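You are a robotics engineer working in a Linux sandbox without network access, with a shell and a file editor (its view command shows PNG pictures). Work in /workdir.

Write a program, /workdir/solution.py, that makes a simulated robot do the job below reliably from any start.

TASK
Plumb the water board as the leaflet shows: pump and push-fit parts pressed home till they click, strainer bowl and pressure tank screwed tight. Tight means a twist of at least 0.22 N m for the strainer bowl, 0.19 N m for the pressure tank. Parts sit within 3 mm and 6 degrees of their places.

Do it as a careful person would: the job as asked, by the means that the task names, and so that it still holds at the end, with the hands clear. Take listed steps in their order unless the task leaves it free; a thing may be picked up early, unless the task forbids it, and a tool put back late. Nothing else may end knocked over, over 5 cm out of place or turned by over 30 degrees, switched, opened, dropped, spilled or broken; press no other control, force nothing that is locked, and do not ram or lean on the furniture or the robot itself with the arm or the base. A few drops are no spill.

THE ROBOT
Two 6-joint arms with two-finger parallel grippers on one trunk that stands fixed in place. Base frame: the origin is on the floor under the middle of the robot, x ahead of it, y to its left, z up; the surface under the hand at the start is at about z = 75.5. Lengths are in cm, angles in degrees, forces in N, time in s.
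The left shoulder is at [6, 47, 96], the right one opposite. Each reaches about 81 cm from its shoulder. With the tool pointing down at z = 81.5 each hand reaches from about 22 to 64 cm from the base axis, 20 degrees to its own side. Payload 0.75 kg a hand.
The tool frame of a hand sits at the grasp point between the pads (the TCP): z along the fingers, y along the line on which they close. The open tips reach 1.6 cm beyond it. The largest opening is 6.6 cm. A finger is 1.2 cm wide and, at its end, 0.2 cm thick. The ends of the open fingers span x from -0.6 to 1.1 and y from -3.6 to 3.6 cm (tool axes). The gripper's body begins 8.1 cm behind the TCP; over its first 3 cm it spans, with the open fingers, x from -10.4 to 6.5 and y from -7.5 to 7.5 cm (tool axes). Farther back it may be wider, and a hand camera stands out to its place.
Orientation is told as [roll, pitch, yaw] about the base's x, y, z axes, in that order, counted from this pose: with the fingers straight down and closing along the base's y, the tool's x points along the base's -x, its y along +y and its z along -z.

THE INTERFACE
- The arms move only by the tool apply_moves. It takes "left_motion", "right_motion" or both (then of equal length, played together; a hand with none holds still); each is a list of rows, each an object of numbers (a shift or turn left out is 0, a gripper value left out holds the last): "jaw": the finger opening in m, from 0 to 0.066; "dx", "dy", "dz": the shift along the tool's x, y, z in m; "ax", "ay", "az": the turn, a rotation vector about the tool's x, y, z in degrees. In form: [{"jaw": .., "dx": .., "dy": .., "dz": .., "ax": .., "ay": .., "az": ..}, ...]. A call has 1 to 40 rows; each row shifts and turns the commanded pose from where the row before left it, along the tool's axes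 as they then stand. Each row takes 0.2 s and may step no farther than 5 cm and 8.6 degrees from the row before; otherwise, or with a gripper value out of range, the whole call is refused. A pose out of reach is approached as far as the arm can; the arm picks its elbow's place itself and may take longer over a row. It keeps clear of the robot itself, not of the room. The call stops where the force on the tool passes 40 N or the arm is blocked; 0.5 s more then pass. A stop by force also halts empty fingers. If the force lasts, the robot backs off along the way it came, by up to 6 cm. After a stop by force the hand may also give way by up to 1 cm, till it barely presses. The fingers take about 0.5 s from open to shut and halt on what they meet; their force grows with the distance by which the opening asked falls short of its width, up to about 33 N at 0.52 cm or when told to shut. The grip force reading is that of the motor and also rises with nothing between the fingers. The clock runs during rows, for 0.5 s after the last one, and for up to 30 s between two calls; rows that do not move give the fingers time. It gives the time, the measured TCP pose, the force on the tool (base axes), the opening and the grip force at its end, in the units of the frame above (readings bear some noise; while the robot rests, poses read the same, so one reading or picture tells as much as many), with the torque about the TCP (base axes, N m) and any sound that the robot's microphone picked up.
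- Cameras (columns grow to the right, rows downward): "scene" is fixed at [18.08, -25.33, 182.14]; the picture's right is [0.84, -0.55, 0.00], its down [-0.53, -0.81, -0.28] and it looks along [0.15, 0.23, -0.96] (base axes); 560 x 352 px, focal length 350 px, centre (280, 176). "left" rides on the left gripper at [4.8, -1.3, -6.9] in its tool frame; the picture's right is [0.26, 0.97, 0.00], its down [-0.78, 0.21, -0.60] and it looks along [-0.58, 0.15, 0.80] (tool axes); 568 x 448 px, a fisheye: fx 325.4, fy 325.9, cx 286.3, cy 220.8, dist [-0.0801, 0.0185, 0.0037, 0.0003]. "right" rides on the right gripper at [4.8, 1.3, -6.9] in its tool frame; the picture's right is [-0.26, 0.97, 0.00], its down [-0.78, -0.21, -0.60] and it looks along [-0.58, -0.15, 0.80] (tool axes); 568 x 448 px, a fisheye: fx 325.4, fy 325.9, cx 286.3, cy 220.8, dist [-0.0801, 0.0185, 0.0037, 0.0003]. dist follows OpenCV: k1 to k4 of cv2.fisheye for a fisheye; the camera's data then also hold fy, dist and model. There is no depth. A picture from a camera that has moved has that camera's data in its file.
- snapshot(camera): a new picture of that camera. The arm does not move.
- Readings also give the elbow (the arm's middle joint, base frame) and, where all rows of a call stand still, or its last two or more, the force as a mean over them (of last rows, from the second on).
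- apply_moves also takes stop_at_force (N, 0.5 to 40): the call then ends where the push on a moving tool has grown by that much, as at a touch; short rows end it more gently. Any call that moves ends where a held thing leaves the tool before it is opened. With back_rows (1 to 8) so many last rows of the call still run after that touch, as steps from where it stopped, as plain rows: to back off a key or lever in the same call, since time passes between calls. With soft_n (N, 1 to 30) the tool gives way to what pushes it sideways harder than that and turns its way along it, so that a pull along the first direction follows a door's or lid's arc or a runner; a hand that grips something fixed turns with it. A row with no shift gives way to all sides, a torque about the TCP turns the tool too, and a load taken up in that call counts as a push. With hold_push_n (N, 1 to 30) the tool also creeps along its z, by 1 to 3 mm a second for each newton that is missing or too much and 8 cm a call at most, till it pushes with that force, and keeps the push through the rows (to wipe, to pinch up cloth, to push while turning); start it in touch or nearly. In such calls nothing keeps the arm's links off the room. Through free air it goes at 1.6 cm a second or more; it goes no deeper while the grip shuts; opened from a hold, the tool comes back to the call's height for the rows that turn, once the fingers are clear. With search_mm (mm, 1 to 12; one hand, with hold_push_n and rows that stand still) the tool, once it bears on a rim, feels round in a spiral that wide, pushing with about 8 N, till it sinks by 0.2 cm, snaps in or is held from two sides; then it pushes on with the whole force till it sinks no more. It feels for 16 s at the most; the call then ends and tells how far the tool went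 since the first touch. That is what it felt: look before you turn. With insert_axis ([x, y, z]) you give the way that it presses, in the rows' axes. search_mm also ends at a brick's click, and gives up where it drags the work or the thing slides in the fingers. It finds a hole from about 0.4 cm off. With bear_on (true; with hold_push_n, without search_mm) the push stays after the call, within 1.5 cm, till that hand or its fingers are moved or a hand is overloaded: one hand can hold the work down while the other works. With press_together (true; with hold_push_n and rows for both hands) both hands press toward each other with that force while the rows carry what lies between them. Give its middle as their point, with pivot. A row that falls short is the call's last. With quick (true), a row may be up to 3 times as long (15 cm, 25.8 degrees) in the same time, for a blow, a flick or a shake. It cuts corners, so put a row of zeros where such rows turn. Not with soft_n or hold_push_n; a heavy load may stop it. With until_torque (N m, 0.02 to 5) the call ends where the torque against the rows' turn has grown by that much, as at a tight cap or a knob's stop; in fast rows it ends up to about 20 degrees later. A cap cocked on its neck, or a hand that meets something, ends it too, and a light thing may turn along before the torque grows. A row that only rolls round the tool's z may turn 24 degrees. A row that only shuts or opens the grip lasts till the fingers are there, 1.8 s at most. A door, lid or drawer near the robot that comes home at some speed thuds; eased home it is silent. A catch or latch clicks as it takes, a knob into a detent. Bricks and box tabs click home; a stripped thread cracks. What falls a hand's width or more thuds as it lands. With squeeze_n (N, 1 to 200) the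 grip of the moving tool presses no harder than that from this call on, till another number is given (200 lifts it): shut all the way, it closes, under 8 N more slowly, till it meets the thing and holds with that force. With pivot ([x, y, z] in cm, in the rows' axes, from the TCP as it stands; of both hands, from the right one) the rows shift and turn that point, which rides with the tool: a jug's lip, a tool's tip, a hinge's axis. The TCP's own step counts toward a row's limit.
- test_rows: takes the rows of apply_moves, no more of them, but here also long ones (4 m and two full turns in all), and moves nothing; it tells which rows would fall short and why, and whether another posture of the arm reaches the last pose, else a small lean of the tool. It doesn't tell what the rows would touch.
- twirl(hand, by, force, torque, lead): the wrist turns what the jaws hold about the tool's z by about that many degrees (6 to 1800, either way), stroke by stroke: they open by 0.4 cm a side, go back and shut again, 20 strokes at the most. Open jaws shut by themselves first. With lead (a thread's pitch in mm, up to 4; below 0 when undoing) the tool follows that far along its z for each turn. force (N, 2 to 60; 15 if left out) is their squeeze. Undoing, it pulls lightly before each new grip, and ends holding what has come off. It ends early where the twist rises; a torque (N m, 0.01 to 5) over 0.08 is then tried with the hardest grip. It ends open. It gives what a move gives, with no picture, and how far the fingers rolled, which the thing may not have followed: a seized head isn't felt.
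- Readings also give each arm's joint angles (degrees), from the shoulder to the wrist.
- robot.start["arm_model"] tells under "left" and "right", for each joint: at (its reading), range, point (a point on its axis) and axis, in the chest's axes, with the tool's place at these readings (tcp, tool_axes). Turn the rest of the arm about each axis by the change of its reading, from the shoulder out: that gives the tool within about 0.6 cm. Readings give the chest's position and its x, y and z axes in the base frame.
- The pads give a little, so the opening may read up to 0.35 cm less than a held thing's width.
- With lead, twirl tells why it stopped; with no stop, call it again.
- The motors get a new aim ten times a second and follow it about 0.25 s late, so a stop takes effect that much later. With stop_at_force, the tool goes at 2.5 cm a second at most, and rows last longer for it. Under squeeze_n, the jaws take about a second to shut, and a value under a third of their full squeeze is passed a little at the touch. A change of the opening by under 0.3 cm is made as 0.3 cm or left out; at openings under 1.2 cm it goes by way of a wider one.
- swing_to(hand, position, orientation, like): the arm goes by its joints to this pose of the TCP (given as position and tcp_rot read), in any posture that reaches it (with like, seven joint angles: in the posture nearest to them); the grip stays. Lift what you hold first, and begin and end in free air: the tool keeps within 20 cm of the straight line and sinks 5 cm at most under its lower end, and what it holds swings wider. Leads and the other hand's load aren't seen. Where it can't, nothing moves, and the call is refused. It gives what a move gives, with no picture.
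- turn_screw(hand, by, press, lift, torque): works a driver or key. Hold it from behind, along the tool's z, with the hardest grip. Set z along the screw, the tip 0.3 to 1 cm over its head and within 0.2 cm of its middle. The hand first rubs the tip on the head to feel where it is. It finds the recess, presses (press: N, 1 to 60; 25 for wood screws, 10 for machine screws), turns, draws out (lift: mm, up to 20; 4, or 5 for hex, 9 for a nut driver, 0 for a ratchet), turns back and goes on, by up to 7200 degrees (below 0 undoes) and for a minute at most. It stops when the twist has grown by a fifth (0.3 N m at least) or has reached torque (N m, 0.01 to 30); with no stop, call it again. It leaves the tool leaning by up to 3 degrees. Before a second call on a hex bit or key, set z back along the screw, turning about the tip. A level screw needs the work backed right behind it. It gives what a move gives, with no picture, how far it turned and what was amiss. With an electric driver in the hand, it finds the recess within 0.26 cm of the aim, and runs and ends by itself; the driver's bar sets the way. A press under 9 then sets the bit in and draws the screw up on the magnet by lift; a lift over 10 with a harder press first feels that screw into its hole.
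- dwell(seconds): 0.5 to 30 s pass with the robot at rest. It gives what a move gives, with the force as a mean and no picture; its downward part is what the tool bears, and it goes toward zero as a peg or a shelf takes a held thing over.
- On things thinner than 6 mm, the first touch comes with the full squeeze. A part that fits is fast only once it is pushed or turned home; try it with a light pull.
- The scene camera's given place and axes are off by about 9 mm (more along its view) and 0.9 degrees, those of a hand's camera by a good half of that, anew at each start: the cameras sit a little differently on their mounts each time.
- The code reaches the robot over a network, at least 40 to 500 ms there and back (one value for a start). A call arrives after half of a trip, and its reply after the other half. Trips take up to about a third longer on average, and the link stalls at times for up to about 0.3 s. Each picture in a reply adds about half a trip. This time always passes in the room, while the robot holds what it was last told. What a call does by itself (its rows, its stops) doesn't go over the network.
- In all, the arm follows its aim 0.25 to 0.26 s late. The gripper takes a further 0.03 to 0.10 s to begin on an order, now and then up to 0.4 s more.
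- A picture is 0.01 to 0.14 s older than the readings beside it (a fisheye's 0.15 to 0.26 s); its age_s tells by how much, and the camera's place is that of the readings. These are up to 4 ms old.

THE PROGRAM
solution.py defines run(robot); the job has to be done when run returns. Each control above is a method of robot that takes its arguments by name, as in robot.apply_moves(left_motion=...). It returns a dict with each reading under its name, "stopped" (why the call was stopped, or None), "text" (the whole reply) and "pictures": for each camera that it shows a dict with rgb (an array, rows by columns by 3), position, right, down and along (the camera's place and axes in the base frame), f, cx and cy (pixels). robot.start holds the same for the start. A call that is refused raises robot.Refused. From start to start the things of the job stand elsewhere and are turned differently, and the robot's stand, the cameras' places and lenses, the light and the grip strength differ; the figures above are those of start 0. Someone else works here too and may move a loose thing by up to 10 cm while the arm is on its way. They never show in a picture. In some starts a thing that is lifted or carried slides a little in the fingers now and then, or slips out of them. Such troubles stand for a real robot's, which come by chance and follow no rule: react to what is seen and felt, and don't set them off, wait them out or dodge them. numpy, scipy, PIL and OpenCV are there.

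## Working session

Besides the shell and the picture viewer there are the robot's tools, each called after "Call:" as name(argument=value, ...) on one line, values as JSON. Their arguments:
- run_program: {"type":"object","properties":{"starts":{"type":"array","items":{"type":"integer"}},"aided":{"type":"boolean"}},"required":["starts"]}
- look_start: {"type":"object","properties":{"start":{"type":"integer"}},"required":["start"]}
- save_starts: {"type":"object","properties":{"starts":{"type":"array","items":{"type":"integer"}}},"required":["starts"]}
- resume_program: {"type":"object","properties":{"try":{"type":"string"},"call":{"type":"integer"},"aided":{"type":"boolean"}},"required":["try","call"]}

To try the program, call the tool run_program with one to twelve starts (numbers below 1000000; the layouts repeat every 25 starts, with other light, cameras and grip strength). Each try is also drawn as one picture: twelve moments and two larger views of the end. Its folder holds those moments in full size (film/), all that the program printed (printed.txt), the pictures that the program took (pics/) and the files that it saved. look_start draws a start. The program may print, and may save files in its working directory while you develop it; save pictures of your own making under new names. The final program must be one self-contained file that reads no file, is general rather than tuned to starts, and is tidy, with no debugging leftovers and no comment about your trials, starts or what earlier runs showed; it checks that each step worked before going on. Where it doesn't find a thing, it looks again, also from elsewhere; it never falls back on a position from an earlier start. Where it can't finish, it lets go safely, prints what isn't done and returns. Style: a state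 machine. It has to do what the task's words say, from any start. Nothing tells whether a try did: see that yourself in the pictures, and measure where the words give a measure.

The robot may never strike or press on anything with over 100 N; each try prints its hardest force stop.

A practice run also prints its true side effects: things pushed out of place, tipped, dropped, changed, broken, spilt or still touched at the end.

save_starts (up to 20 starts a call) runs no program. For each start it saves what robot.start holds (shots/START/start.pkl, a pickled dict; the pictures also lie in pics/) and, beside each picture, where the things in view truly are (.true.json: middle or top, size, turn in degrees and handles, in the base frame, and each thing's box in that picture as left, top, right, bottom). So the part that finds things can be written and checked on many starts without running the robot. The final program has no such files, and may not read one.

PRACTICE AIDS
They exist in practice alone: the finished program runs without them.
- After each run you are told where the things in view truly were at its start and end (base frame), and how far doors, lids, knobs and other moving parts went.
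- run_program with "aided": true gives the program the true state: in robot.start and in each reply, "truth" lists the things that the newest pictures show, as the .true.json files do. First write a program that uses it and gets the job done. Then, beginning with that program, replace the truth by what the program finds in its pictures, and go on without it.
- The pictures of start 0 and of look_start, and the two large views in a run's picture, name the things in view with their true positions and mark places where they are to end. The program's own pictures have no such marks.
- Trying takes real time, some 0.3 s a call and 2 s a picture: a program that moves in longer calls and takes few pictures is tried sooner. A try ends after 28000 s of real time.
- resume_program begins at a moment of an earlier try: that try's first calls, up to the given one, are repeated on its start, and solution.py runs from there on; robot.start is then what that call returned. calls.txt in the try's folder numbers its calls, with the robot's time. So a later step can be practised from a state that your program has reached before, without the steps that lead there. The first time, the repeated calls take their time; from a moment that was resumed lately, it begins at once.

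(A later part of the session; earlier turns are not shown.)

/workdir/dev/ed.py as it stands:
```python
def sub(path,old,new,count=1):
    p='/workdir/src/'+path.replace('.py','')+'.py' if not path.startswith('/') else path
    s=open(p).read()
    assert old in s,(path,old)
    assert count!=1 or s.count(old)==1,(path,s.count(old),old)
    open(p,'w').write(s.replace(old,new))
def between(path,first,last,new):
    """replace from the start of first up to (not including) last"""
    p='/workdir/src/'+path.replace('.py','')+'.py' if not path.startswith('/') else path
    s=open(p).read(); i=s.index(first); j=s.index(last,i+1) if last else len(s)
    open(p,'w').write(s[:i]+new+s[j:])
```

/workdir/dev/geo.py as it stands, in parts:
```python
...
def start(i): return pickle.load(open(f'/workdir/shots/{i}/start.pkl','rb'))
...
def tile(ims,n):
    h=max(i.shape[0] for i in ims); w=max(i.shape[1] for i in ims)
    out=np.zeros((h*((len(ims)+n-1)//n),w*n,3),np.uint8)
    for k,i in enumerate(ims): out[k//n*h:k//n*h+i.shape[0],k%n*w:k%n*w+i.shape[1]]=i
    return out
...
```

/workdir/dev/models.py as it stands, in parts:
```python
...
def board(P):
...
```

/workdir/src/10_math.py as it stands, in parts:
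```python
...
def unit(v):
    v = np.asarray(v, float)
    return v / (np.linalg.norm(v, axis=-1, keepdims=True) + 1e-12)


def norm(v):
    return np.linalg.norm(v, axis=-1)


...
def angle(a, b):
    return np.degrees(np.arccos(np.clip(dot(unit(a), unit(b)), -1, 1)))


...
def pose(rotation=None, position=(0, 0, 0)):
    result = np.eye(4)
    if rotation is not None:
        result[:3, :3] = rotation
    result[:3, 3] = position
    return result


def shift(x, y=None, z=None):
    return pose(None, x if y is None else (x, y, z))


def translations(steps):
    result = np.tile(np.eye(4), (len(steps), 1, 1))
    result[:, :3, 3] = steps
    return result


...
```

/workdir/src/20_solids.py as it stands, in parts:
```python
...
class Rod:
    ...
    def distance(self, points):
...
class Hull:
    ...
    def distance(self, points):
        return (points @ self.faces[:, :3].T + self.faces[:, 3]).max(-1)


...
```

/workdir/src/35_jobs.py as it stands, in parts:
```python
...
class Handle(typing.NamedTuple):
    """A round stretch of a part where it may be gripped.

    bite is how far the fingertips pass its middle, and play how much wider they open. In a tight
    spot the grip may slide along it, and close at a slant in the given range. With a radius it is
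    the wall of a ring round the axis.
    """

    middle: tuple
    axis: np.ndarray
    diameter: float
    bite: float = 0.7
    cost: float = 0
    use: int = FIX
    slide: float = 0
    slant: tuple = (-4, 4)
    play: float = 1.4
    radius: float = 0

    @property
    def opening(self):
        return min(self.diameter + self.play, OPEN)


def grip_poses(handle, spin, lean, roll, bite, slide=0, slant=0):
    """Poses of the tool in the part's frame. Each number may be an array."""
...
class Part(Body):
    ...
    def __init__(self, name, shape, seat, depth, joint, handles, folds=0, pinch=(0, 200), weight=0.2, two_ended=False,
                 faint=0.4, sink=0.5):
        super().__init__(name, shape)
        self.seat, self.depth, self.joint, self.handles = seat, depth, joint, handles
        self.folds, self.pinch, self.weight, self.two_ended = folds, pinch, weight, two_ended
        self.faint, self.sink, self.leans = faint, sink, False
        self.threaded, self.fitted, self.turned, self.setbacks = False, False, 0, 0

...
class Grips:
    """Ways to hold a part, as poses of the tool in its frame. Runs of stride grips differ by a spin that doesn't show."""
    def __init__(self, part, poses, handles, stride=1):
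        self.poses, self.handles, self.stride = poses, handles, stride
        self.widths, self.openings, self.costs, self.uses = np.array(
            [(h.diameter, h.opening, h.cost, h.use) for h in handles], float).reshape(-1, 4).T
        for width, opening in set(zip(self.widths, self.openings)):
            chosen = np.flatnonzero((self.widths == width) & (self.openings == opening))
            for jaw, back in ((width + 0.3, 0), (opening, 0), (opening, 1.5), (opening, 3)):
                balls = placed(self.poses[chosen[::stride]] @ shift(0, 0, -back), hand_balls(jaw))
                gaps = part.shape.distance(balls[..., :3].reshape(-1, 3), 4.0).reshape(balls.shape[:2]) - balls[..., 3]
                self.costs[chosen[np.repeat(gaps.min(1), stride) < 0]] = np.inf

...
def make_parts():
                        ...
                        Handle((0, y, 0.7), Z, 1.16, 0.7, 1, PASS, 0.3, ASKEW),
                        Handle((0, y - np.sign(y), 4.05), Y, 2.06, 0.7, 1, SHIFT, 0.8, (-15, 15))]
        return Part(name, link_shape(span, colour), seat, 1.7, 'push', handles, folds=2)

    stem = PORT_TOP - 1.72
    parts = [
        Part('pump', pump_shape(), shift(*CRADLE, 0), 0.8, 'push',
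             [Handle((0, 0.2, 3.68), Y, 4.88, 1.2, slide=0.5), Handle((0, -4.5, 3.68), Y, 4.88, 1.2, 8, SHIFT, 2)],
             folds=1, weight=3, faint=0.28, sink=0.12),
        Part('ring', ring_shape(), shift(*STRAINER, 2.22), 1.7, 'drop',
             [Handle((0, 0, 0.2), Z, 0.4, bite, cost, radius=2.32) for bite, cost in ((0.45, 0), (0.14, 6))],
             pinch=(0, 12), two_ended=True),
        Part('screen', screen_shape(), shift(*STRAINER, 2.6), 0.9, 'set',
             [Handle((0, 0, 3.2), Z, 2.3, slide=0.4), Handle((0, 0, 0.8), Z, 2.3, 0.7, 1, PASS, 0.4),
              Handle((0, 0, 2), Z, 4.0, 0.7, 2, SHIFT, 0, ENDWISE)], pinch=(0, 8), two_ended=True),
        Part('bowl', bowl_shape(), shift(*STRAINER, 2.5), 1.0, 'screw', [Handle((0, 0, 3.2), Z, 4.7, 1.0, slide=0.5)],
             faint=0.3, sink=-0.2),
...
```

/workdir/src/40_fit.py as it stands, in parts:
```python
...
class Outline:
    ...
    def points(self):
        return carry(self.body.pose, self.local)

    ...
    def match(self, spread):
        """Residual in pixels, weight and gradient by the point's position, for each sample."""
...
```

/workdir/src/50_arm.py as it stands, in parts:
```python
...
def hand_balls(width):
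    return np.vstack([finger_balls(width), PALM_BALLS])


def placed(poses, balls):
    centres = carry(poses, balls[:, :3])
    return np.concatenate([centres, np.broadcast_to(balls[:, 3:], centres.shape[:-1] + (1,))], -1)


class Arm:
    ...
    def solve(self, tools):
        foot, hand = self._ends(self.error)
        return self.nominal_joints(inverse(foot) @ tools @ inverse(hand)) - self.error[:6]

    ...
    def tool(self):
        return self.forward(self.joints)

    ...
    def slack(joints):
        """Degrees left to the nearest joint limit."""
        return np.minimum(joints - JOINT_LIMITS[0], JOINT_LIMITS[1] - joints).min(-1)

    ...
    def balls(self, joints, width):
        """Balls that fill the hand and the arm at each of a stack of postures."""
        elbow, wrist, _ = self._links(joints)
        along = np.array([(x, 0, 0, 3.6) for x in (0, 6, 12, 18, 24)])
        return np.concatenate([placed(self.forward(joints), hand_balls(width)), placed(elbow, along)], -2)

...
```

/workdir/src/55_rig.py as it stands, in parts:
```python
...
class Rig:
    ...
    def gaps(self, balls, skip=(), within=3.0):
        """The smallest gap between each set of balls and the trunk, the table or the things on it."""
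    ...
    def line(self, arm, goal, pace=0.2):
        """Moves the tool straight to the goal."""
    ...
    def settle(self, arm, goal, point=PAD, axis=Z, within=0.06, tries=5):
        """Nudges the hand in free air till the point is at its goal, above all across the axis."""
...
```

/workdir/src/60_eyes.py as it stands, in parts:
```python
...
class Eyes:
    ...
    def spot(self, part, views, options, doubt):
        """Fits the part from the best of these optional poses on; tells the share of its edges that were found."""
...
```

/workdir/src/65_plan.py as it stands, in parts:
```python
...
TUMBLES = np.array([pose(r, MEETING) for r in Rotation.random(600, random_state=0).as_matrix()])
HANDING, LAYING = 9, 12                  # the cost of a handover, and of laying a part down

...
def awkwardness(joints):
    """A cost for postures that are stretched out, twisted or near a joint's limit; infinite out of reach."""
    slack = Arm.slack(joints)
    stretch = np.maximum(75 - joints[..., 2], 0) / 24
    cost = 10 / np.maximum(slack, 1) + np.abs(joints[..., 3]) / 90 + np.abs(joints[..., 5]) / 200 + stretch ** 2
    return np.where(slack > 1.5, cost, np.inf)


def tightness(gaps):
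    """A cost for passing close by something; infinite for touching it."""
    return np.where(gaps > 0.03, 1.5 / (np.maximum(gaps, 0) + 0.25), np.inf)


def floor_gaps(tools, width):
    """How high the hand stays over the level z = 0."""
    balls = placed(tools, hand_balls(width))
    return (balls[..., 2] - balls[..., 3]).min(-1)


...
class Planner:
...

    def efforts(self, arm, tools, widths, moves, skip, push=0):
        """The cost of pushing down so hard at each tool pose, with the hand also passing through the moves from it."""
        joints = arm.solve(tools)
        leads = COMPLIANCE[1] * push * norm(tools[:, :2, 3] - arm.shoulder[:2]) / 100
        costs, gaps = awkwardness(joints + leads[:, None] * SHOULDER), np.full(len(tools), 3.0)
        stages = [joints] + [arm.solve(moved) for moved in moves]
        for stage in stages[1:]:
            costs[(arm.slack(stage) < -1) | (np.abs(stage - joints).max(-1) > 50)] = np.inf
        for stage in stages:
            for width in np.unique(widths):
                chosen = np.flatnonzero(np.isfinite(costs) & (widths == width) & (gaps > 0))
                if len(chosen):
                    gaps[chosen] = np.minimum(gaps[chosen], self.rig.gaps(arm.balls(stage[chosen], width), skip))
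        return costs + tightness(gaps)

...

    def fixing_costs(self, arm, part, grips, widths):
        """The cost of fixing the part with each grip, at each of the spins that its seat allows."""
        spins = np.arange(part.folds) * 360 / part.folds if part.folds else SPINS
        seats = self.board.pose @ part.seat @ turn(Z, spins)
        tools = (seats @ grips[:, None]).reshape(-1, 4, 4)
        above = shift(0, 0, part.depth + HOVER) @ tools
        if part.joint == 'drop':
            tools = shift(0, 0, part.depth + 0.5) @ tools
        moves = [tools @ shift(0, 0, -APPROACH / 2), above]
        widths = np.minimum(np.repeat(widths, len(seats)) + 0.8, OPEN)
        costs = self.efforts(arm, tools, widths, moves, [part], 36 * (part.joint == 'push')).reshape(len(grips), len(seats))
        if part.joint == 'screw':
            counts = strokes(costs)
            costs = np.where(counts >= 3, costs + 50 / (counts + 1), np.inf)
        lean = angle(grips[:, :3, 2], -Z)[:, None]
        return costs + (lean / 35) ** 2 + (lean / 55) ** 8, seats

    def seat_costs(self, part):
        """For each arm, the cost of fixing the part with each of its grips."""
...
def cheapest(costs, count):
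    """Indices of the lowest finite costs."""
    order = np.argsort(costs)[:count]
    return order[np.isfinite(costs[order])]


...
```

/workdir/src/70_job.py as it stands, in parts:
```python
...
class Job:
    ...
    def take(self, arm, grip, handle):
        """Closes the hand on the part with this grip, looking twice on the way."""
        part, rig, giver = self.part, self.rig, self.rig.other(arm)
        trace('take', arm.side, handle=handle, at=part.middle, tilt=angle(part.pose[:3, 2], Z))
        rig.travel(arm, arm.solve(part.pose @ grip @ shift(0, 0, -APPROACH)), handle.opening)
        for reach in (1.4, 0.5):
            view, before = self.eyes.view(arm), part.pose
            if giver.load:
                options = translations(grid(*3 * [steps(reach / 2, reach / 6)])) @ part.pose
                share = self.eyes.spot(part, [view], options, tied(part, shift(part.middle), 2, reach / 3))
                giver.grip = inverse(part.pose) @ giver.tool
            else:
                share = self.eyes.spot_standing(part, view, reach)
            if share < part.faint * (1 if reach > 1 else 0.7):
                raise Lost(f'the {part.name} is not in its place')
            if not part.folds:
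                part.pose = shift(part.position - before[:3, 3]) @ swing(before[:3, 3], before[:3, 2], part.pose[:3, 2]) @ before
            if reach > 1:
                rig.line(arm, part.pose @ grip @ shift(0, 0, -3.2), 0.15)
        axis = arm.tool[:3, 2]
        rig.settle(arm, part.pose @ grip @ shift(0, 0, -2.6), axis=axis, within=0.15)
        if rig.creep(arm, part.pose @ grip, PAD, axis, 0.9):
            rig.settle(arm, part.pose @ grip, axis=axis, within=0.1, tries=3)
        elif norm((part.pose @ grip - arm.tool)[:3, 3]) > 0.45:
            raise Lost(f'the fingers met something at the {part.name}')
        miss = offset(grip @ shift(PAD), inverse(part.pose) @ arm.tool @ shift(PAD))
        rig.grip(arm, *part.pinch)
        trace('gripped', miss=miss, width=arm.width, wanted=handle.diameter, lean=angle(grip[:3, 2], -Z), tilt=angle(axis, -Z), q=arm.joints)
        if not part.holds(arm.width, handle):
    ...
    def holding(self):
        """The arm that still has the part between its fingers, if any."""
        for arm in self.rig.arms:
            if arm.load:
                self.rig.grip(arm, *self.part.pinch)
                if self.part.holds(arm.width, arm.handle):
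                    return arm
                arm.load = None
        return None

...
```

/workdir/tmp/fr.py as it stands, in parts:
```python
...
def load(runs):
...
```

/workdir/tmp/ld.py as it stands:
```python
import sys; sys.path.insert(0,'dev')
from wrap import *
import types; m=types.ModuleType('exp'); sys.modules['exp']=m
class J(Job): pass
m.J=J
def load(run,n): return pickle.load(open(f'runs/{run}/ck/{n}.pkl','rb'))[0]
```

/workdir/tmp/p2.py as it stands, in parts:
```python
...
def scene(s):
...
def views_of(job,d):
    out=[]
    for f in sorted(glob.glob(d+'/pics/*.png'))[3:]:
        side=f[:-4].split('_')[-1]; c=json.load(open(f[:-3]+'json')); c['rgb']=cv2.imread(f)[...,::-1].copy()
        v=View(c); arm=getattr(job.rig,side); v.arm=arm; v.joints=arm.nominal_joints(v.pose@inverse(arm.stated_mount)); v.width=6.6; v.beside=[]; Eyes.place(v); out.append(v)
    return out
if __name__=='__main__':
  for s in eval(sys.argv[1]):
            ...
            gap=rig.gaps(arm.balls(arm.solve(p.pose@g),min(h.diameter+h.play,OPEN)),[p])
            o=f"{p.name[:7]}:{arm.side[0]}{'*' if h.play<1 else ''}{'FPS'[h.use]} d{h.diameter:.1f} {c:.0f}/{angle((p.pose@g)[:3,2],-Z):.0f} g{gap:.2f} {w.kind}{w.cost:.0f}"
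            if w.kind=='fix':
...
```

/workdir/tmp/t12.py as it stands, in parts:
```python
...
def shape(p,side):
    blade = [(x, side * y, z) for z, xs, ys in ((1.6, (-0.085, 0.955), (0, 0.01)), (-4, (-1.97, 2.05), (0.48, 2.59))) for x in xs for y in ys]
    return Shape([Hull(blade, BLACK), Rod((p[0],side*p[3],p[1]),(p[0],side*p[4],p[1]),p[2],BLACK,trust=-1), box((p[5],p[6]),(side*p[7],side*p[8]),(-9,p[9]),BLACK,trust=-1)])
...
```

View /workdir/tmp/a.png

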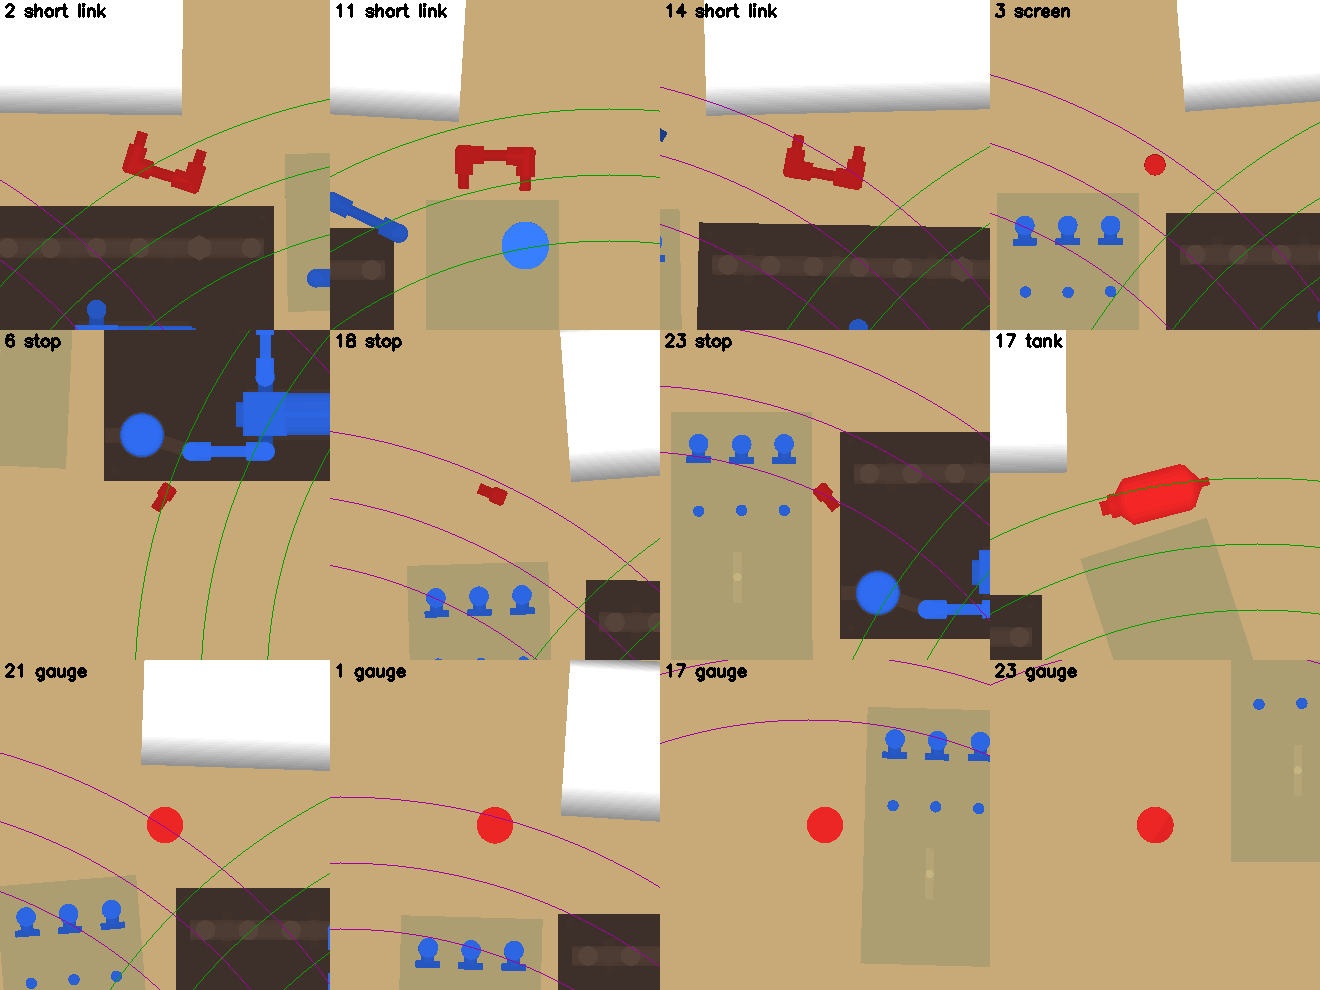

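```bash
cd /workdir; cat > tmp/cem.py <<'E'
from p2 import *
def case(s,n):
    job=scene(s); part=[p for p in job.parts if p.name==n][0]
    for p in job.parts[:job.parts.index(part)]: p.pose=job.board.pose@p.seat
    return job,part
def best(job,part,arm,h,moves,play=0.8):
    rng=np.random.default_rng(0); rig=job.rig
    lo=np.array((0,0,0,0.25,-h.slide,h.slant[0])); hi=np.array((360,180,2,h.bite,h.slide,h.slant[1]))
    x=rng.uniform(lo,hi,(30000,6))
    def score(x,pre=False):
        G=grip_poses(h,x[:,0],x[:,1],180*np.floor(x[:,2]),*x[:,3:].T); T=part.pose@G; q=arm.solve(T); sl=arm.slack(q)
        if pre: return np.where(T[:,2,2]<-.1,sl,-99)
        w=min(h.diameter+play,OPEN); g=rig.gaps(arm.balls(q,w),[part])
        b=placed(G,hand_balls(w)); own=(part.shape.distance(b[...,:3].reshape(-1,3),4.).reshape(b.shape[:2])-b[...,3]).min(1)
        for m in moves: g=np.minimum(g,rig.gaps(arm.balls(arm.solve(m(T)),w),[part]))
        return np.minimum(np.minimum(g,own+.3),(sl-1.5)*.3),q,T
    sl=score(x,True); x=x[np.argsort(-np.minimum(sl,2)+rng.random(len(sl))*.01)[:1200]]
    if sl.max()<-3: return None
    for it in range(6):
        sc,q,T=score(x); o=np.argsort(-sc)[:30]; e=x[o]
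        x=np.vstack([e,np.clip(np.repeat(e,12,0)+rng.normal(size=(360,6))*np.array((6,6,0,.1,.2,5))*.75**it,lo-(999,0,0,0,0,0),hi+(999,0,-1e-6,0,0,0))])
    k=o[0]; b=arm.balls(q[k],min(h.diameter+play,OPEN)); gs=[(float(rig.gaps(b,[c for c in rig.bodies if c is not d])),d.name) for d in rig.bodies if d is not part]
    return f'{sc[k]:.2f} tilt{angle(T[k,:3,2],-Z):.0f} q{q[k].round().astype(int)} x{e[0,3:].round(1)} {min(gs)[1] if min(gs)[0]<rig.gaps(b,rig.bodies)-.01 else "table"}'
if __name__=='__main__':
  for s,n in eval(sys.argv[1]):
    job,part=case(s,n); print('==',s,n)
    for arm in job.rig.arms:
        for h in part.handles:
            r=best(job,part,arm,h,[])
            if r and float(r.split()[0])>-.5: print(' ',arm.side[0],'FPS'[h.use],h.diameter,np.round(h.middle,1),r,'| back:',best(job,part,arm,h,[lambda T:T@shift(0,0,-3.2),lambda T:T@shift(0,0,-6.5)])[:5],flush=True)
E
(python3 tmp/cem.py "[(2,'short link'),(11,'short link'),(14,'short link'),(3,'screen')]" > tmp/pa.txt 2>&1 &); python3 tmp/cem.py "[(6,'stop'),(18,'stop'),(23,'stop'),(17,'tank'),(21,'gauge'),(1,'gauge')]" > tmp/pb.txt 2>&1; sleep 15; cat tmp/pa.txt tmp/pb.txt
```

```text
== 2 short link
  r F 1.16 [0. 0. 4.] 0.02 tilt43 q[ 26  69  40  24  30 -53] x[ 0.2  0.  13.6] board | back: -0.08
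  r S 2.06 [ 0.  -2.8  4. ] -0.28 tilt47 q[ 31  70  40  -3  21 -51] x[ 0.3  0.7 -2.2] board | back: -0.33
  r P 2.06 [0.  3.8 3.2] 0.13 tilt34 q[  28   68   39   -8   38 -134] x[ 0.2 -1.  -9. ] table | back: 0.13 
  r P 1.16 [0.  3.8 0.7] 0.11 tilt43 q[  23   67   46   17   25 -161] x[  0.2   0.1 -17.1] table | back: 0.10 
  r S 2.06 [0.  2.8 4. ] 0.07 tilt34 q[ 25  69  37  14  41 -67] x[ 0.2 -0.  -7.2] board | back: 0.07 
== 11 short link
  r F 1.16 [0. 0. 4.] -0.01 tilt39 q[ 18  70  39 -31  43 -56] x[ 0.3  0.8 -9.6] tank | back: -0.56
  r P 2.06 [ 0.  -3.8  3.2] -0.13 tilt42 q[ -2  70  39  46  54 167] x[ 0.3 -0.5 -1.4] table | back: -0.13
  r P 1.16 [ 0.  -3.8  0.7] -0.21 tilt62 q[ -7  70  51  76  57 -62] x[  0.3  -0.2 -27.3] table | back: -0.21
  r S 2.06 [ 0.  -2.8  4. ] -0.33 tilt45 q[-2 70 41 50 46 60] x[ 0.2 -0.8  4.2] tank | back: -0.37
  r P 2.06 [0.  3.8 3.2] 0.10 tilt29 q[15 69 35 -1 48  6] x[  0.2  -0.9 -14.5] tank | back: 0.09 
  r P 1.16 [0.  3.8 0.7] 0.08 tilt40 q[ 24  69  39 -38  51  58] x[ 0.3  0.  13.9] holder | back: 0.12 
  r S 2.06 [0.  2.8 4. ] -0.02 tilt33 q[ 15  69  36  -9  43 -69] x[ 0.3 -0.5 -3.1] table | back: -0.24
== 14 short link
  l F 1.16 [0. 0. 4.] 0.07 tilt44 q[  27   69   42   31   35 -141] x[ 0.2  0.2 30. ] table | back: 0.06 
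  l P 2.06 [ 0.  -3.8  3.2] 0.17 tilt44 q[ 31  69  42 -24  30  45] x[ 0.2 -1.  -4.9] table | back: 0.15 
  l P 1.16 [ 0.  -3.8  0.7] 0.14 tilt50 q[27 69 45  6 20 12] x[0.2 0.3 4. ] board | back: 0.11 
  l S 2.06 [ 0.  -2.8  4. ] -0.05 tilt34 q[28 70 36  2 44 85] x[ 0.2 -0.6 14.9] table | back: -0.04
  l P 2.06 [0.  3.8 3.2] -0.25 tilt45 q[  32   70   40   19   30 -151] x[  0.2   1.  -11.9] table | back: -0.27
== 3 screen
  l F 2.3 [0.  0.  3.2] 0.07 tilt43 q[ 31  65  46  18  28 165] x[ 0.3  0.4 -4. ] blue valve | back: 0.04 
6 stop from truth
== 6 stop
  l F 1.8 [0.  0.  2.6] 0.35 tilt40 q[  61   23  147 -123   34  164] x[  0.2   0.  -15. ] table | back: 0.33 
  l P 1.18 [0.  0.  0.7] 0.50 tilt3 q[ 45  22 126   4  36  -8] x[ 0.2 -0.2 16.5] table | back: 0.50 
  l S 3.3 [0.  0.  1.6] 0.26 tilt36 q[ 66  30 122 -44  51 144] x[  0.2   0.  105. ] board | back: 0.26 
  r F 1.8 [0.  0.  2.6] -0.40 tilt49 q[ 70  71  41  11  20 -76] x[ 0.2  0.  13.5] table | back: -0.39
  r P 1.18 [0.  0.  0.7] -0.35 tilt51 q[ 73  71  45 -18  15 143] x[ 0.2  0.2 24.7] table | back: -0.41
  r S 3.3 [0.  0.  1.6] -0.22 tilt50 q[  71   70   45    5   15 -165] x[  0.2   0.  105. ] board | back: -0.28
== 18 stop
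  l F 1.8 [0.  0.  2.6] -0.38 tilt42 q[ 28  71  38 -19  33  91] x[ 0.3  0.  14. ] green valve | back: -0.38
  l P 1.18 [0.  0.  0.7] -0.07 tilt44 q[21 70 41 19 31 56] x[ 0.2 -0.2 11.2] table | back: -0.08
  l S 3.3 [0.  0.  1.6] 0.29 tilt44 q[25 68 43  2 27 -8] x[ 0.2  0.  94.5] rack | back: -0.18
== 23 stop
  l F 1.8 [0.  0.  2.6] 0.03 tilt49 q[ 39  61  62 -53  67 127] x[  0.2   0.  -15. ] rack | back: 0.01 
  l P 1.18 [0.  0.  0.7] 0.18 tilt25 q[ 26  44  85  -3  28 102] x[  0.2   0.1 -30. ] board | back: 0.18 
  l S 3.3 [0.  0.  1.6] 0.06 tilt5 q[ 25  69  31   1  86 -40] x[  0.2   0.  105. ] rack | back: 0.06 
== 17 tank
  r F 5.58 [0.  0.  9.3] -0.46 tilt43 q[ 6 71 35 14 33 68] x[ 0.4 -0.7 -4. ] holder | back: -0.46
  r F 5.58 [0. 0. 7.] -0.34 tilt41 q[ 10  71  34   1  35 -92] x[ 0.5 -0.5  1.9] holder | back: -0.34
  r F 5.58 [0.  0.  4.5] -0.24 tilt41 q[ 12  70  35   1  36 -94] x[ 0.5 -0.6 -1.7] holder | back: -0.24
  r S 1.56 [0.  0.  0.5] 0.32 tilt52 q[ 20  67  47 -51  27 142] x[0.2 0.  0. ] holder | back: 0.32 
  r S 0.84 [ 0.  0. 13.] -0.00 tilt52 q[  9  69  43 -39  24 113] x[  0.2   0.  -10. ] wall | back: -0.00
== 21 gauge
  l F 4.2 [0.  0.  3.8] 0.30 tilt57 q[ 26  68  44  61  25 -73] x[0.2 0.3 4. ] red valve | back: 0.17 
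== 1 gauge
  l F 4.2 [0.  0.  3.8] 0.50 tilt42 q[ 14  68  37  10  33 -17] x[0.5 0.3 2.6] table | back: 0.50 
  l P 1.16 [0.  0.  0.8] 0.02 tilt58 q[ 10  67  54  81  17 -90] x[0.2 0.2 0.2] rack | back: -0.28
```

```bash
cd /workdir; python3 - <<'E'
import pickle
d=pickle.load(open('shots/3/start.pkl','rb'))
for j in d['arm_model']['right']['joints'] if 'joints' in d['arm_model']['right'] else d['arm_model']['right'].items(): print(j)
E
cat > tmp/x.py <<'E'
import glob,json,numpy as np
R=[]
for f in glob.glob('runs/03[3-9]_*/aims.txt'):
    for l in open(f):
        r=json.loads(l); q=np.delete(r[4],2); R.append(np.r_[r[3],q,r[-1]])
R=np.array(R); np.set_printoptions(precision=1,suppress=True,linewidth=200)
print(len(R)); print('aim',R[:,:6].min(0),R[:,:6].max(0)); print('q',R[:,6:12].min(0),R[:,6:12].max(0))
o=np.argsort(-R[:,7])[:8]; print(R[o]); o=np.argsort(-R[:,1])[:8]; print(R[o]); o=np.argsort(R[:,10])[:5]; print(R[o])
E
python3 tmp/x.py
```

```text
('at', [52.56, 19.96, 0.0, 74.37, 0.01, 86.44, 52.42])
('range', [[-175.0, 175.0], [-104.0, 70.0], [0.0, 0.0], [2.0, 178.0], [-175.0, 175.0], [-105.0, 126.0], [-175.0, 175.0]])
('point', [[6.0, -47.0, -4.81], [6.0, -47.0, 0.0], [6.0, -47.0, 0.0], [15.63, -34.42, 26.16], [27.75, -18.59, 24.65], [33.81, -10.67, 23.9], [33.73, -10.78, 13.43]])
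('axis', [[0.0, 0.0, 1.0], [-0.794, 0.6079, 0.0], [0.0, 0.0, 0.0], [-0.794, 0.6079, 0.0], [0.6062, 0.7917, -0.0755], [-0.794, 0.6079, 0.0002], [-0.0084, -0.0105, -0.9999]])
('slides', [False, False, False, False, False, False, False])
('tcp', [33.65, -10.88, 3.93])
('tool_axes', [[-1.0, -0.0016, 0.0076], [-0.0017, 0.9999, -0.0105], [-0.0076, -0.0105, -0.9999]])
2541
aim [ -26.4  -28.1   20.7 -112.3   18.5 -163. ] [ 82.7  65.  135.1 125.4 102.3 163.8]
q [ -26.   -26.5   16.1 -111.4   19.2 -162.6] [ 82.8  69.1 135.  125.3 105.  164.5]
[[  48.8   63.4   23.1  -30.1  101.   109.1   48.7   69.1   16.1  -30.1  105.   108.8    0. ]
 [  47.6   64.9   22.9  -38.6   90.7   92.    47.6   68.4   19.7  -38.2   92.3   91.8    0. ]
 [  47.6   64.9   22.9  -38.6   90.7   92.    47.6   68.4   19.6  -38.3   92.3   91.     0. ]
 [  48.8   63.4   23.1  -30.1  101.   109.1   48.7   68.1   19.8  -30.1  102.3  108.2    0. ]
 [  48.    61.9   25.2  -40.5   89.1   92.8   47.8   67.    22.8  -38.9   90.7   92.5    0. ]
 [  31.9   64.8   42.2  -17.7   31.6 -159.9   32.    66.9   41.5  -17.5   32.4 -160.     0. ]
 [  31.9   64.8   42.2  -17.7   31.6 -159.9   32.    66.8   41.6  -17.5   32.4 -160.     0. ]
 [  31.9   64.8   42.2  -17.7   31.6 -159.9   32.    66.8   41.9  -17.7   32.1 -159.8    0. ]]
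[[ 43.9  65.   28.8 -40.   73.9  75.5  43.7  64.1  31.2 -40.   73.1  75.3   0. ]
 [ 43.9  65.   28.7 -40.   74.   75.5  43.7  65.   29.3 -39.7  74.2  75.2   0. ]
 [ 44.   65.   28.8 -40.   73.8  75.5  43.8  63.5  32.3 -40.2  72.3  75.5   0. ]
 [ 43.9  65.   28.7 -40.   74.   75.4  43.7  64.   31.2 -39.8  72.9  75.1   0. ]
 [ 47.6  64.9  22.9 -38.6  90.7  92.   47.6  68.4  19.6 -38.3  92.3  91.    0. ]
 [ 47.6  64.9  22.9 -38.6  90.7  92.   47.6  68.4  19.7 -38.2  92.3  91.8   0. ]
 [ 44.   64.9  28.6 -39.9  74.1  75.3  43.7  63.8  31.4 -39.9  73.   75.    0. ]
 [ 43.9  64.9  28.9 -40.   73.9  75.4  36.1  44.9  68.8 -21.9  29.9  28.6   1. ]]
[[  32.2   47.6   70.2  -23.    18.5 -152.9   32.3   49.4   69.9  -22.8   19.2 -153.     0. ]
 [  32.3   48.    69.2  -22.7   19.2 -152.8   32.4   48.1   70.   -22.7   19.2 -153.     0. ]
 [  32.5   47.6   69.1  -24.4   18.8 -151.    32.4   51.8   68.4  -24.5   19.2 -150.5    0. ]
 [  31.9   54.8   61.1  -21.1   20.6 -155.1   32.    56.4   61.1  -20.5   21.  -155.4    0. ]
 [  41.7   39.7   79.5    8.2   80.  -161.5   47.3   18.8  118.7   -7.4   21.1    8.6    0. ]]
```

```bash
cd /workdir; grep -n "def resting_poses" -A28 src/*.py | cut -d- -f3- ; grep -n "def gauge_shape" -A8 src/30_parts.py;  grep -n "def stop_shape" -A5 src/30_parts.py; grep -n "def tank_shape" -A10 src/30_parts.py; cat > tmp/x.py <<'E'
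from cem import *
for s in (1,17,23,11,7,9,2,18,21):
    job,part=case(s,'gauge'); pl=job.planner; S_=pl.seat_costs(part); g=part.grips
    for arm,c in S_.items():
        c=c[::g.stride]; k=cheapest(c,99)
        print(s,arm.side,[(round(c[i]),round(angle(g.poses[i*g.stride][:3,2],-Z)),int(i%2)) for i in k])
E
python3 tmp/x.py
```

```text
src/62_find.py:6:def resting_poses(part):
    """The ways in which a part can rest on a level surface, with its middle over the origin."""
    points, tilts = part.shape.edges(part.shape.middle + 1000 * Y)[0] - part.shape.middle, np.arange(-2, 183, 2)
    poses = []
    for spin in np.arange(0, 360 / part.folds, 90) if part.folds else [0]:
        turns = turn(Y, tilts) @ turn(Z, spin)
        heights = -carry(turns, points)[..., 2].min(1)
        for k in range(1, len(tilts) - 1):
            stable = heights[k] <= heights[max(k - 5, 0):k + 6].min()
            if stable and (spin == 0 or 0 < tilts[k] < 180) and not (part.two_ended and tilts[k] > 170):
                poses.append((heights[k], shift(0, 0, heights[k]) @ turns[k] @ shift(-part.shape.middle)))
    lowest = min(height for height, _ in poses)
    return [rest for k, (height, rest) in enumerate(poses) if k == 0 or height < 1.5 * lowest]


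def swatches(body, count=40):
    """Points spread just under a body's upper surface, and their colours."""
    spots = np.c_[grid(*2 * [np.linspace(-1, 1, 41) * body.shape.reach]), np.zeros(41 * 41)]
    found = []
    for way in [Z] + [unit(Z + side) for side in (X, Y, -X, -Y)]:
        eye = body.middle + 100 * way
        rays = unit(carry(frame(way, X + Y, body.middle), spots) - eye)
        depth, colour, _, index = cast([body], eye, rays)
        found.append(np.c_[eye + rays[index == 0] * (depth[index == 0, None] + 0.3), colour[index == 0]])
    found = np.vstack(found)
    return np.hsplit(found[np.random.default_rng(0).choice(len(found), count)], 2)


def alike(tones, wanted, paler=1.0, richer=1.0):
116:def gauge_shape():
117-    return Shape([upright(0, 0, 0, 1.9, 0.58, BRASS, rims=(1, 0), trust=2), upright(0, 0, 1.9, 2.65, 0.88, BRASS, trust=0.1),
118-                  upright(0, 0, 2.65, 4.7, 2.1, STEEL, rims=(1, 0), trust=0.2),
119-                  upright(0, 0, 4.6, 4.71, 2.06, (235, 228, 215), rims=(0, 1))], 0.25)
120-
121-
122-def stop_shape():
123-    return Shape([upright(0, 0, 0, 1.73, 0.59, YELLOW, rims=(1, 0)), upright(0, 0, 1.73, 3.15, 0.9, YELLOW),
124-                  upright(0, 0, 3.15, 3.3, 0.9, YELLOW, end_radius=0.72, rims=(0, 1))], 0.15)
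122:def stop_shape():
123-    return Shape([upright(0, 0, 0, 1.73, 0.59, YELLOW, rims=(1, 0)), upright(0, 0, 1.73, 3.15, 0.9, YELLOW),
124-                  upright(0, 0, 3.15, 3.3, 0.9, YELLOW, end_radius=0.72, rims=(0, 1))], 0.15)
125-
126-
127-def screen_shape():
106:def tank_shape():
107-    return Shape([upright(0, 0, 0, 1.06, 0.78, BRASS, rims=(1, 0)), upright(0, 0, 1.06, 1.84, 1.37, BRASS, trust=0.1),
108-                  upright(0, 0, 1.84, 3.33, 1.1, AZURE, end_radius=2.79, trust=0.5),
109-                  upright(0, 0, 3.33, 5.77, 2.79, AZURE, rims=(0, 0)), upright(0, 0, 5.77, 8.81, 2.79, WHITE),
110-                  upright(0, 0, 8.81, 10.49, 2.79, AZURE, rims=(0, 1)),
111-                  upright(0, 0, 10.49, 11.06, 2.79, AZURE, end_radius=2.52, rims=(0, 1), trust=0.5),
112-                  upright(0, 0, 11.06, 12.3, 2.52, AZURE, end_radius=0.6, rims=(0, 0), trust=0.5),
113-                  upright(0, 0, 12.3, 13.4, 0.42, BLACK)])
114-
115-
116-def gauge_shape():
1 left []
1 right []
17 left []
17 right []
23 left []
23 right []
11 left []
11 right [(12, 50, 0)]
7 left [(7, 40, 0), (7, 40, 1), (8, 50, 0), (9, 50, 1), (12, 60, 0), (13, 30, 1)]
7 right []
9 left [(10, 50, 0), (15, 60, 0)]
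9 right [(6, 40, 1), (7, 50, 0), (8, 40, 0)]
2 left []
2 right [(6, 40, 1), (7, 50, 0), (7, 40, 0)]
18 left []
18 right [(3, 10, 0), (3, 20, 0), (3, 10, 1), (4, 20, 1), (4, 30, 1), (4, 0, 1), (4, 0, 0), (4, 30, 0), (5, 40, 1), (5, 40, 0), (7, 50, 0)]
21 left []
21 right [(3, 10, 0), (3, 20, 0), (3, 10, 1), (4, 20, 1), (4, 0, 1), (4, 0, 0), (4, 30, 1), (4, 30, 0), (5, 40, 1), (5, 40, 0), (7, 50, 0)]
```

```bash
cd /workdir; ls -t tmp/*.png | head -30 | tr '\n' ' '; ls . ; cat > tmp/x.py <<'E'
import glob,re,collections
D=collections.defaultdict(list)
for f in sorted(glob.glob('runs/03[3-9]_start*/log.txt')):
    done=False
    for l in open(f):
        m=re.match(r' *(\d+) == (\w+) (.*?) t=',l)
        if m: part=m[3]; done=False
        m=re.match(r' *\d+ F(\d+) .*F=\[\S+ \S+ (\S+)\].* s=(\w*)',l)
        if m and 'snap' in m[3] and not done: D[part.split()[-1]].append((int(f.split('start')[1].split('/')[0]),int(m[1]))); done=True
for k,v in D.items(): print(k,' '.join(f'{a}:{b}' for a,b in sorted(v)))
E
python3 tmp/x.py
```

```text
tmp/a.png tmp/m.png tmp/m2.png tmp/b24.png tmp/b11.png tmp/b4.png tmp/b0.png dev
pics
runs
shots
solution.py
src
start0
tmp
link 13:19 14:24 15:13 15:24 16:19 16:24 17:13 18:13 18:19 19:13 20:13 20:24 21:19 21:24 22:19 22:19 23:13 23:24
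stop 13:13 15:13 16:13 17:13 19:13 20:19 21:13 22:19
gauge 13:19 14:13 15:13 16:13 17:19 19:19 20:13 22:13 23:13
riser 13:13 13:19 13:24 14:13 14:19 14:24 15:13 15:24 15:24 16:13 16:19 16:19 17:13 17:24 17:24 18:13 18:13 18:24 19:19 19:24 19:24 20:13 20:19 20:19 21:19 21:19 21:24 22:13 22:19 22:24 23:19 23:19 23:24
valve 13:13 13:19 13:19 14:13 14:24 14:24 15:13 15:13 15:13 16:13 16:13 16:24 17:13 17:13 17:19 18:13 18:13 18:19 19:13 19:19 19:28 20:13 20:13 20:19 21:13 21:19 22:13 22:13 22:19 23:13 23:13 23:19
pump 12:28 12:28 13:22 14:16 14:19 15:32 16:16 16:19 17:32 17:50 18:19 19:19 20:19 21:24 22:32 23:16
```

```bash
cd /workdir; ls pics | head; ls runs/039_start22/film | head -20; python3 - <<'E'
import cv2,glob
f=sorted(glob.glob('/workdir/runs/034_start22/pics/*.png'))
print(len(f),f[:30:3])
E
```

```text
00_0s.png
01_13s.png
02_25s.png
03_41s.png
04_52s.png
05_63s.png
06_80s.png
07_93s.png
08_107s.png
09_128s.png
10_146s.png
11_163s.png
162 ['/workdir/runs/034_start22/pics/000_left.png', '/workdir/runs/034_start22/pics/003_right.png', '/workdir/runs/034_start22/pics/025_right.png', '/workdir/runs/034_start22/pics/030_left.png', '/workdir/runs/034_start22/pics/078_left.png', '/workdir/runs/034_start22/pics/087_left.png', '/workdir/runs/034_start22/pics/099_left.png', '/workdir/runs/034_start22/pics/119_left.png', '/workdir/runs/034_start22/pics/126_left.png', '/workdir/runs/034_start22/pics/133_left.png']
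```

```bash
cd /workdir; cat > tmp/lf.py <<'E'
from p2 import *
res=[]
for s in (22,19,16,13,15,20):
    job=scene(s); lf=[b for b in job.rig.bodies if b.name=='leaflet'][0]; wall=job.rig.bodies[1]
    for v in views_of(job,f'runs/034_start{s}'):
        d=lf.middle-v.position; a=angle(d,v.pose[:3,2])
        if a<35: res.append((norm(d)+a/3,s,v,lf))
res.sort(key=lambda r:r[0]); print([(round(r[0]),r[1]) for r in res[:6]]); print(lf.shape.middle,lf.shape.reach)
cv2.imwrite('tmp/a.png',tile([cv2.resize(r[2].rgb[::-1,::-1],None,fx=1.3,fy=1.3,interpolation=cv2.INTER_CUBIC) for r in res[:2]],2)[...,::-1].copy())
E
python3 tmp/lf.py; grep -n "def leaflet_shape" -A5 src/30_parts.py; grep -n "def wall_shape" -A6 src/30_parts.py
```

```text
[(35, 15), (39, 19), (39, 15), (39, 19), (39, 15), (40, 22)]
[11.1   0.    8.83] 27.59567196339149
75:def leaflet_shape():
76-    return Shape([Hull([(x, y, z) for y in (-21, 21) for x, z in ((0, 0), (14, 26.5), (19.3, 0))], PAPER)], 1.0)
77-
78-
79-def wall_shape():
80-    """The corner of the room that juts into the table, in the board's frame."""
79:def wall_shape():
80-    """The corner of the room that juts into the table, in the board's frame."""
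81-    return Shape([box((26.7, 70), (-100, -40.6), (-1.5, 120), PAPER, trust=-1)])
82-
83-
84-def pump_shape():
85-    head = [(k * (2.58 - inset), y, z) for k in (-1, 1) for inset, z in ((0, 1.2), (0, 5.95), (0.45, 6.4))
```

View /workdir/tmp/a.png

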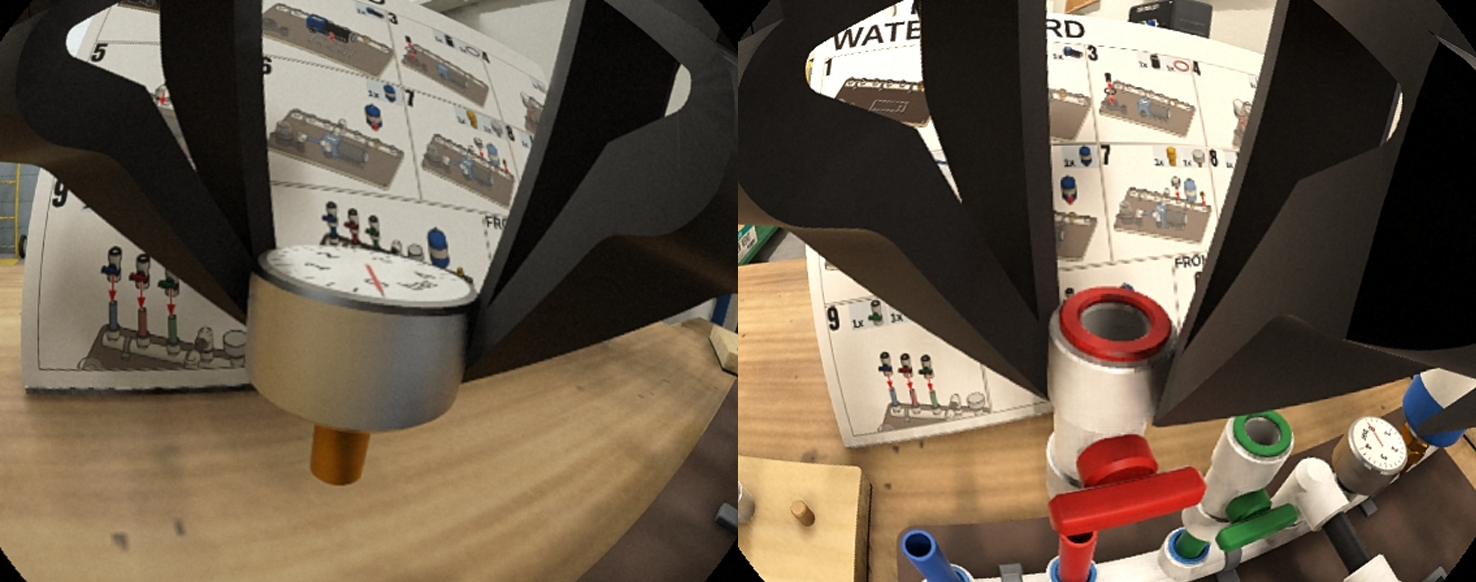

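```bash
cd /workdir; cat > tmp/e3.py <<'E'
import sys; sys.path.insert(0,'dev')
from ed import *
between('65_plan','def tightness(gaps):','def floor_gaps(','''def tightness(gaps, least=GRAZE):
    """A cost for passing close by something; high for grazing it, and infinite for a gap under the least."""
    return np.where(gaps > 0.03, 1.5 / (np.maximum(gaps, 0) + 0.25), np.where(gaps > least, 15 - 60 * gaps, np.inf))


def backed(tools, distance, rise=0):
    """Poses so far back from these, and higher by rise for each centimetre."""
    return translations(distance * np.multiply.outer(rise, Z)) @ tools @ shift(0, 0, -distance)


''')
sub('65_plan','HANDING, LAYING = 9, 12 ','GRAZE = -0.12                            # how far the hand\'s padded outline may reach into things, if it must\nHANDING, LAYING = 9, 12 ')
between('65_plan','    def efforts(','    def fixing_costs(','''    def efforts(self, arm, tools, widths, moves, skip, push=0, least=GRAZE):
        """The cost of pushing down so hard at each tool pose, with the hand also passing through the moves from it."""
        joints = arm.solve(tools)
        leads = COMPLIANCE[1] * push * norm(tools[:, :2, 3] - arm.shoulder[:2]) / 100
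        costs, gaps = awkwardness(joints + leads[:, None] * SHOULDER), np.full(len(tools), 3.0)
        stages = [joints] + [arm.solve(moved) for moved in moves]
        for stage in stages[1:]:
            costs[(arm.slack(stage) < -1) | (np.abs(stage - joints).max(-1) > 50)] = np.inf
        for stage in stages:
            for width in np.unique(widths):
                chosen = np.flatnonzero(np.isfinite(costs) & (widths == width) & (gaps > least))
                if len(chosen):
                    gaps[chosen] = np.minimum(gaps[chosen], self.rig.gaps(arm.balls(stage[chosen], width), skip))
        return costs + tightness(gaps, least)

    def pick_costs(self, arm, part, grips, least=GRAZE):
        costs, valid = grips.costs.copy(), np.isfinite(grips.costs)
        tools = part.pose @ grips.poses[valid]
        moves = [backed(tools, back, grips.rises[valid]) for back in (APPROACH / 2, APPROACH)] + [shift(0, 0, HOVER + 1) @ tools]
        costs[valid] += (self.efforts(arm, tools, grips.openings[valid], moves, [part], least=least)
                         + angle(tools[:, :3, 2], -Z) / 60)
        return costs

    def odd_grips(self, arm, part, handle, roll):
        """Breeds grips that are shallow, slanted or off the handle's middle, for a part in a tight spot."""
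        random = np.random.default_rng(part.setbacks)
        low, high = np.array([(0, 0, 0.25, -handle.slide, handle.slant[0], 0),
                              (360, 180, max(handle.bite, 0.25), handle.slide, handle.slant[1], 1)])

        def poses(genes):
            return grip_poses(handle, *genes.T[:2], roll, *genes.T[2:5])

        def variant(bite, slant, rise):
            skew = 5 * round(abs(slant - np.mean(handle.slant)) / 5)
            width = handle.diameter / np.cos(np.radians(skew)) + 1.1 * np.tan(np.radians(skew))
            return handle._replace(diameter=width, cost=handle.cost + 1 + skew / 12 + 3 * (handle.bite - bite) + rise,
                                   use=SHIFT if skew > 5 else handle.use, play=0.8, rise=rise)

        genes = random.uniform(low, high, (20000, 6))
        tools = part.pose @ poses(genes)
        genes = genes[(tools[:, 2, 2] < -0.3) & np.isfinite(awkwardness(arm.solve(tools)))][:400]
        for spread in (0.08, 0.06, 0.04, 0.02, 0):
            grips = Grips(part, poses(genes), [variant(*each) for each in genes[:, [2, 4, 5]]])
            if not spread or not len(genes):
                return grips
            best = genes[cheapest(self.pick_costs(arm, part, grips, -1.2), 15)]
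            young = np.repeat(best, 10, 0) + spread * (high - low) * (0.3, 0.6, 3, 3, 3, 3) * random.normal(size=(10 * len(best), 6))
            young[:, 2:] = np.clip(young[:, 2:], low[2:], high[2:])
            genes = np.vstack([best, young])

''')
sub('65_plan','''            for arm in self.rig.arms:
                grips = self.odd_grips(arm, part)
                costs = self.pick_costs(arm, part, grips)
                picks += [(costs[k], arm, grips, k) for use in (FIX, PASS, SHIFT)
                          for k in cheapest(np.where(grips.uses == use, costs, np.inf), 3)]
''','''            for arm, handle, roll in itertools.product(self.rig.arms, part.handles, (0, 180)):
                grips = self.odd_grips(arm, part, handle, roll)
                costs = self.pick_costs(arm, part, grips)
                picks += [(costs[k], arm, grips, k) for use in (FIX, PASS, SHIFT)
                          for k in cheapest(np.where(grips.uses == use, costs, np.inf), 1)]
''')
sub('65_plan','''        spins = np.arange(part.folds) * 360 / part.folds if part.folds else SPINS
        seats =''','''        spins = np.arange(0, 360, 360 / part.folds if part.folds else 10 if part.joint == 'screw' else 5)
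        seats =''')
sub('65_plan',"[part], 36 * (part.joint == 'push'))","[part], part.push)")
sub('35_jobs','''    radius: float = 0

''','''    radius: float = 0
    rise: float = 0

''')
sub('35_jobs','''the wall of a ring round the axis.
''','''the wall of a ring round the axis. With a rise the hand comes down to it more steeply than it points.
''')
sub('35_jobs','faint=0.4, sink=0.5):','faint=0.4, sink=0.5, push=24):')
sub('35_jobs','self.faint, self.sink, self.leans = faint, sink, False',"self.faint, self.sink, self.push, self.leans = faint, sink, push * (joint == 'push'), False")
sub('35_jobs','faint=0.28, sink=0.12)','faint=0.28, sink=0.12, push=38)')
sub('35_jobs','''        self.widths, self.openings, self.costs, self.uses = np.array(
            [(h.diameter, h.opening, h.cost, h.use) for h in handles], float).reshape(-1, 4).T''','''        self.widths, self.openings, self.costs, self.uses, self.rises = np.array(
            [(h.diameter, h.opening, h.cost, h.use, h.rise) for h in handles], float).reshape(-1, 5).T''')
sub('70_job','arm.solve(part.pose @ grip @ shift(0, 0, -APPROACH)), handle.opening)','arm.solve(backed(part.pose @ grip, APPROACH, handle.rise)), handle.opening)')
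sub('70_job','''                rig.line(arm, part.pose @ grip @ shift(0, 0, -3.2), 0.15)
        axis = arm.tool[:3, 2]
        rig.settle(arm, part.pose @ grip @ shift(0, 0, -2.6), axis=axis, within=0.15)''','''                rig.line(arm, backed(part.pose @ grip, 3.2, handle.rise), 0.15)
        axis = unit((part.pose @ grip)[:3, 2] - handle.rise * Z)
        rig.settle(arm, backed(part.pose @ grip, 2.6, handle.rise), axis=axis, within=0.15)''')
E
python3 tmp/e3.py; grep -n "def translations" -A6 src/10_math.py; sed -i 's/g{gap:.2f} {w.kind}/g{gap:.2f}{f" r{h.rise:.1f}" if h.rise>.1 else ""} {w.kind}/; s/o=f"{p.name\[:7\]}:{arm.side\[0\]}{.\*. if h.play<1 else ..}{.FPS.\[h.use\]}/o=f"""{p.name[:7]}:{arm.side[0]}{"*" if h.play<1 else ""}{"FPS"[h.use]}/; s/{w.kind}{w.cost:.0f}"$/{w.kind}{w.cost:.0f}"""/' tmp/p2.py; python3 tmp/p2.py '[2]'
```

```text
43:def translations(steps):
44-    result = np.tile(np.eye(4), (len(steps), 1, 1))
45-    result[:, :3, 3] = steps
46-    return result
47-
48-
49-def turn(axis, degrees):
2 [53. -5.] t16 short l:r*P d1.2 29/48 g-0.07 r0.3 pass18/48 | stop:lP d1.2 5/10 g0.33 pass17/20 | gauge:lF d4.2 1/2 g2.00 lay20@[-16.  12.]t0
```

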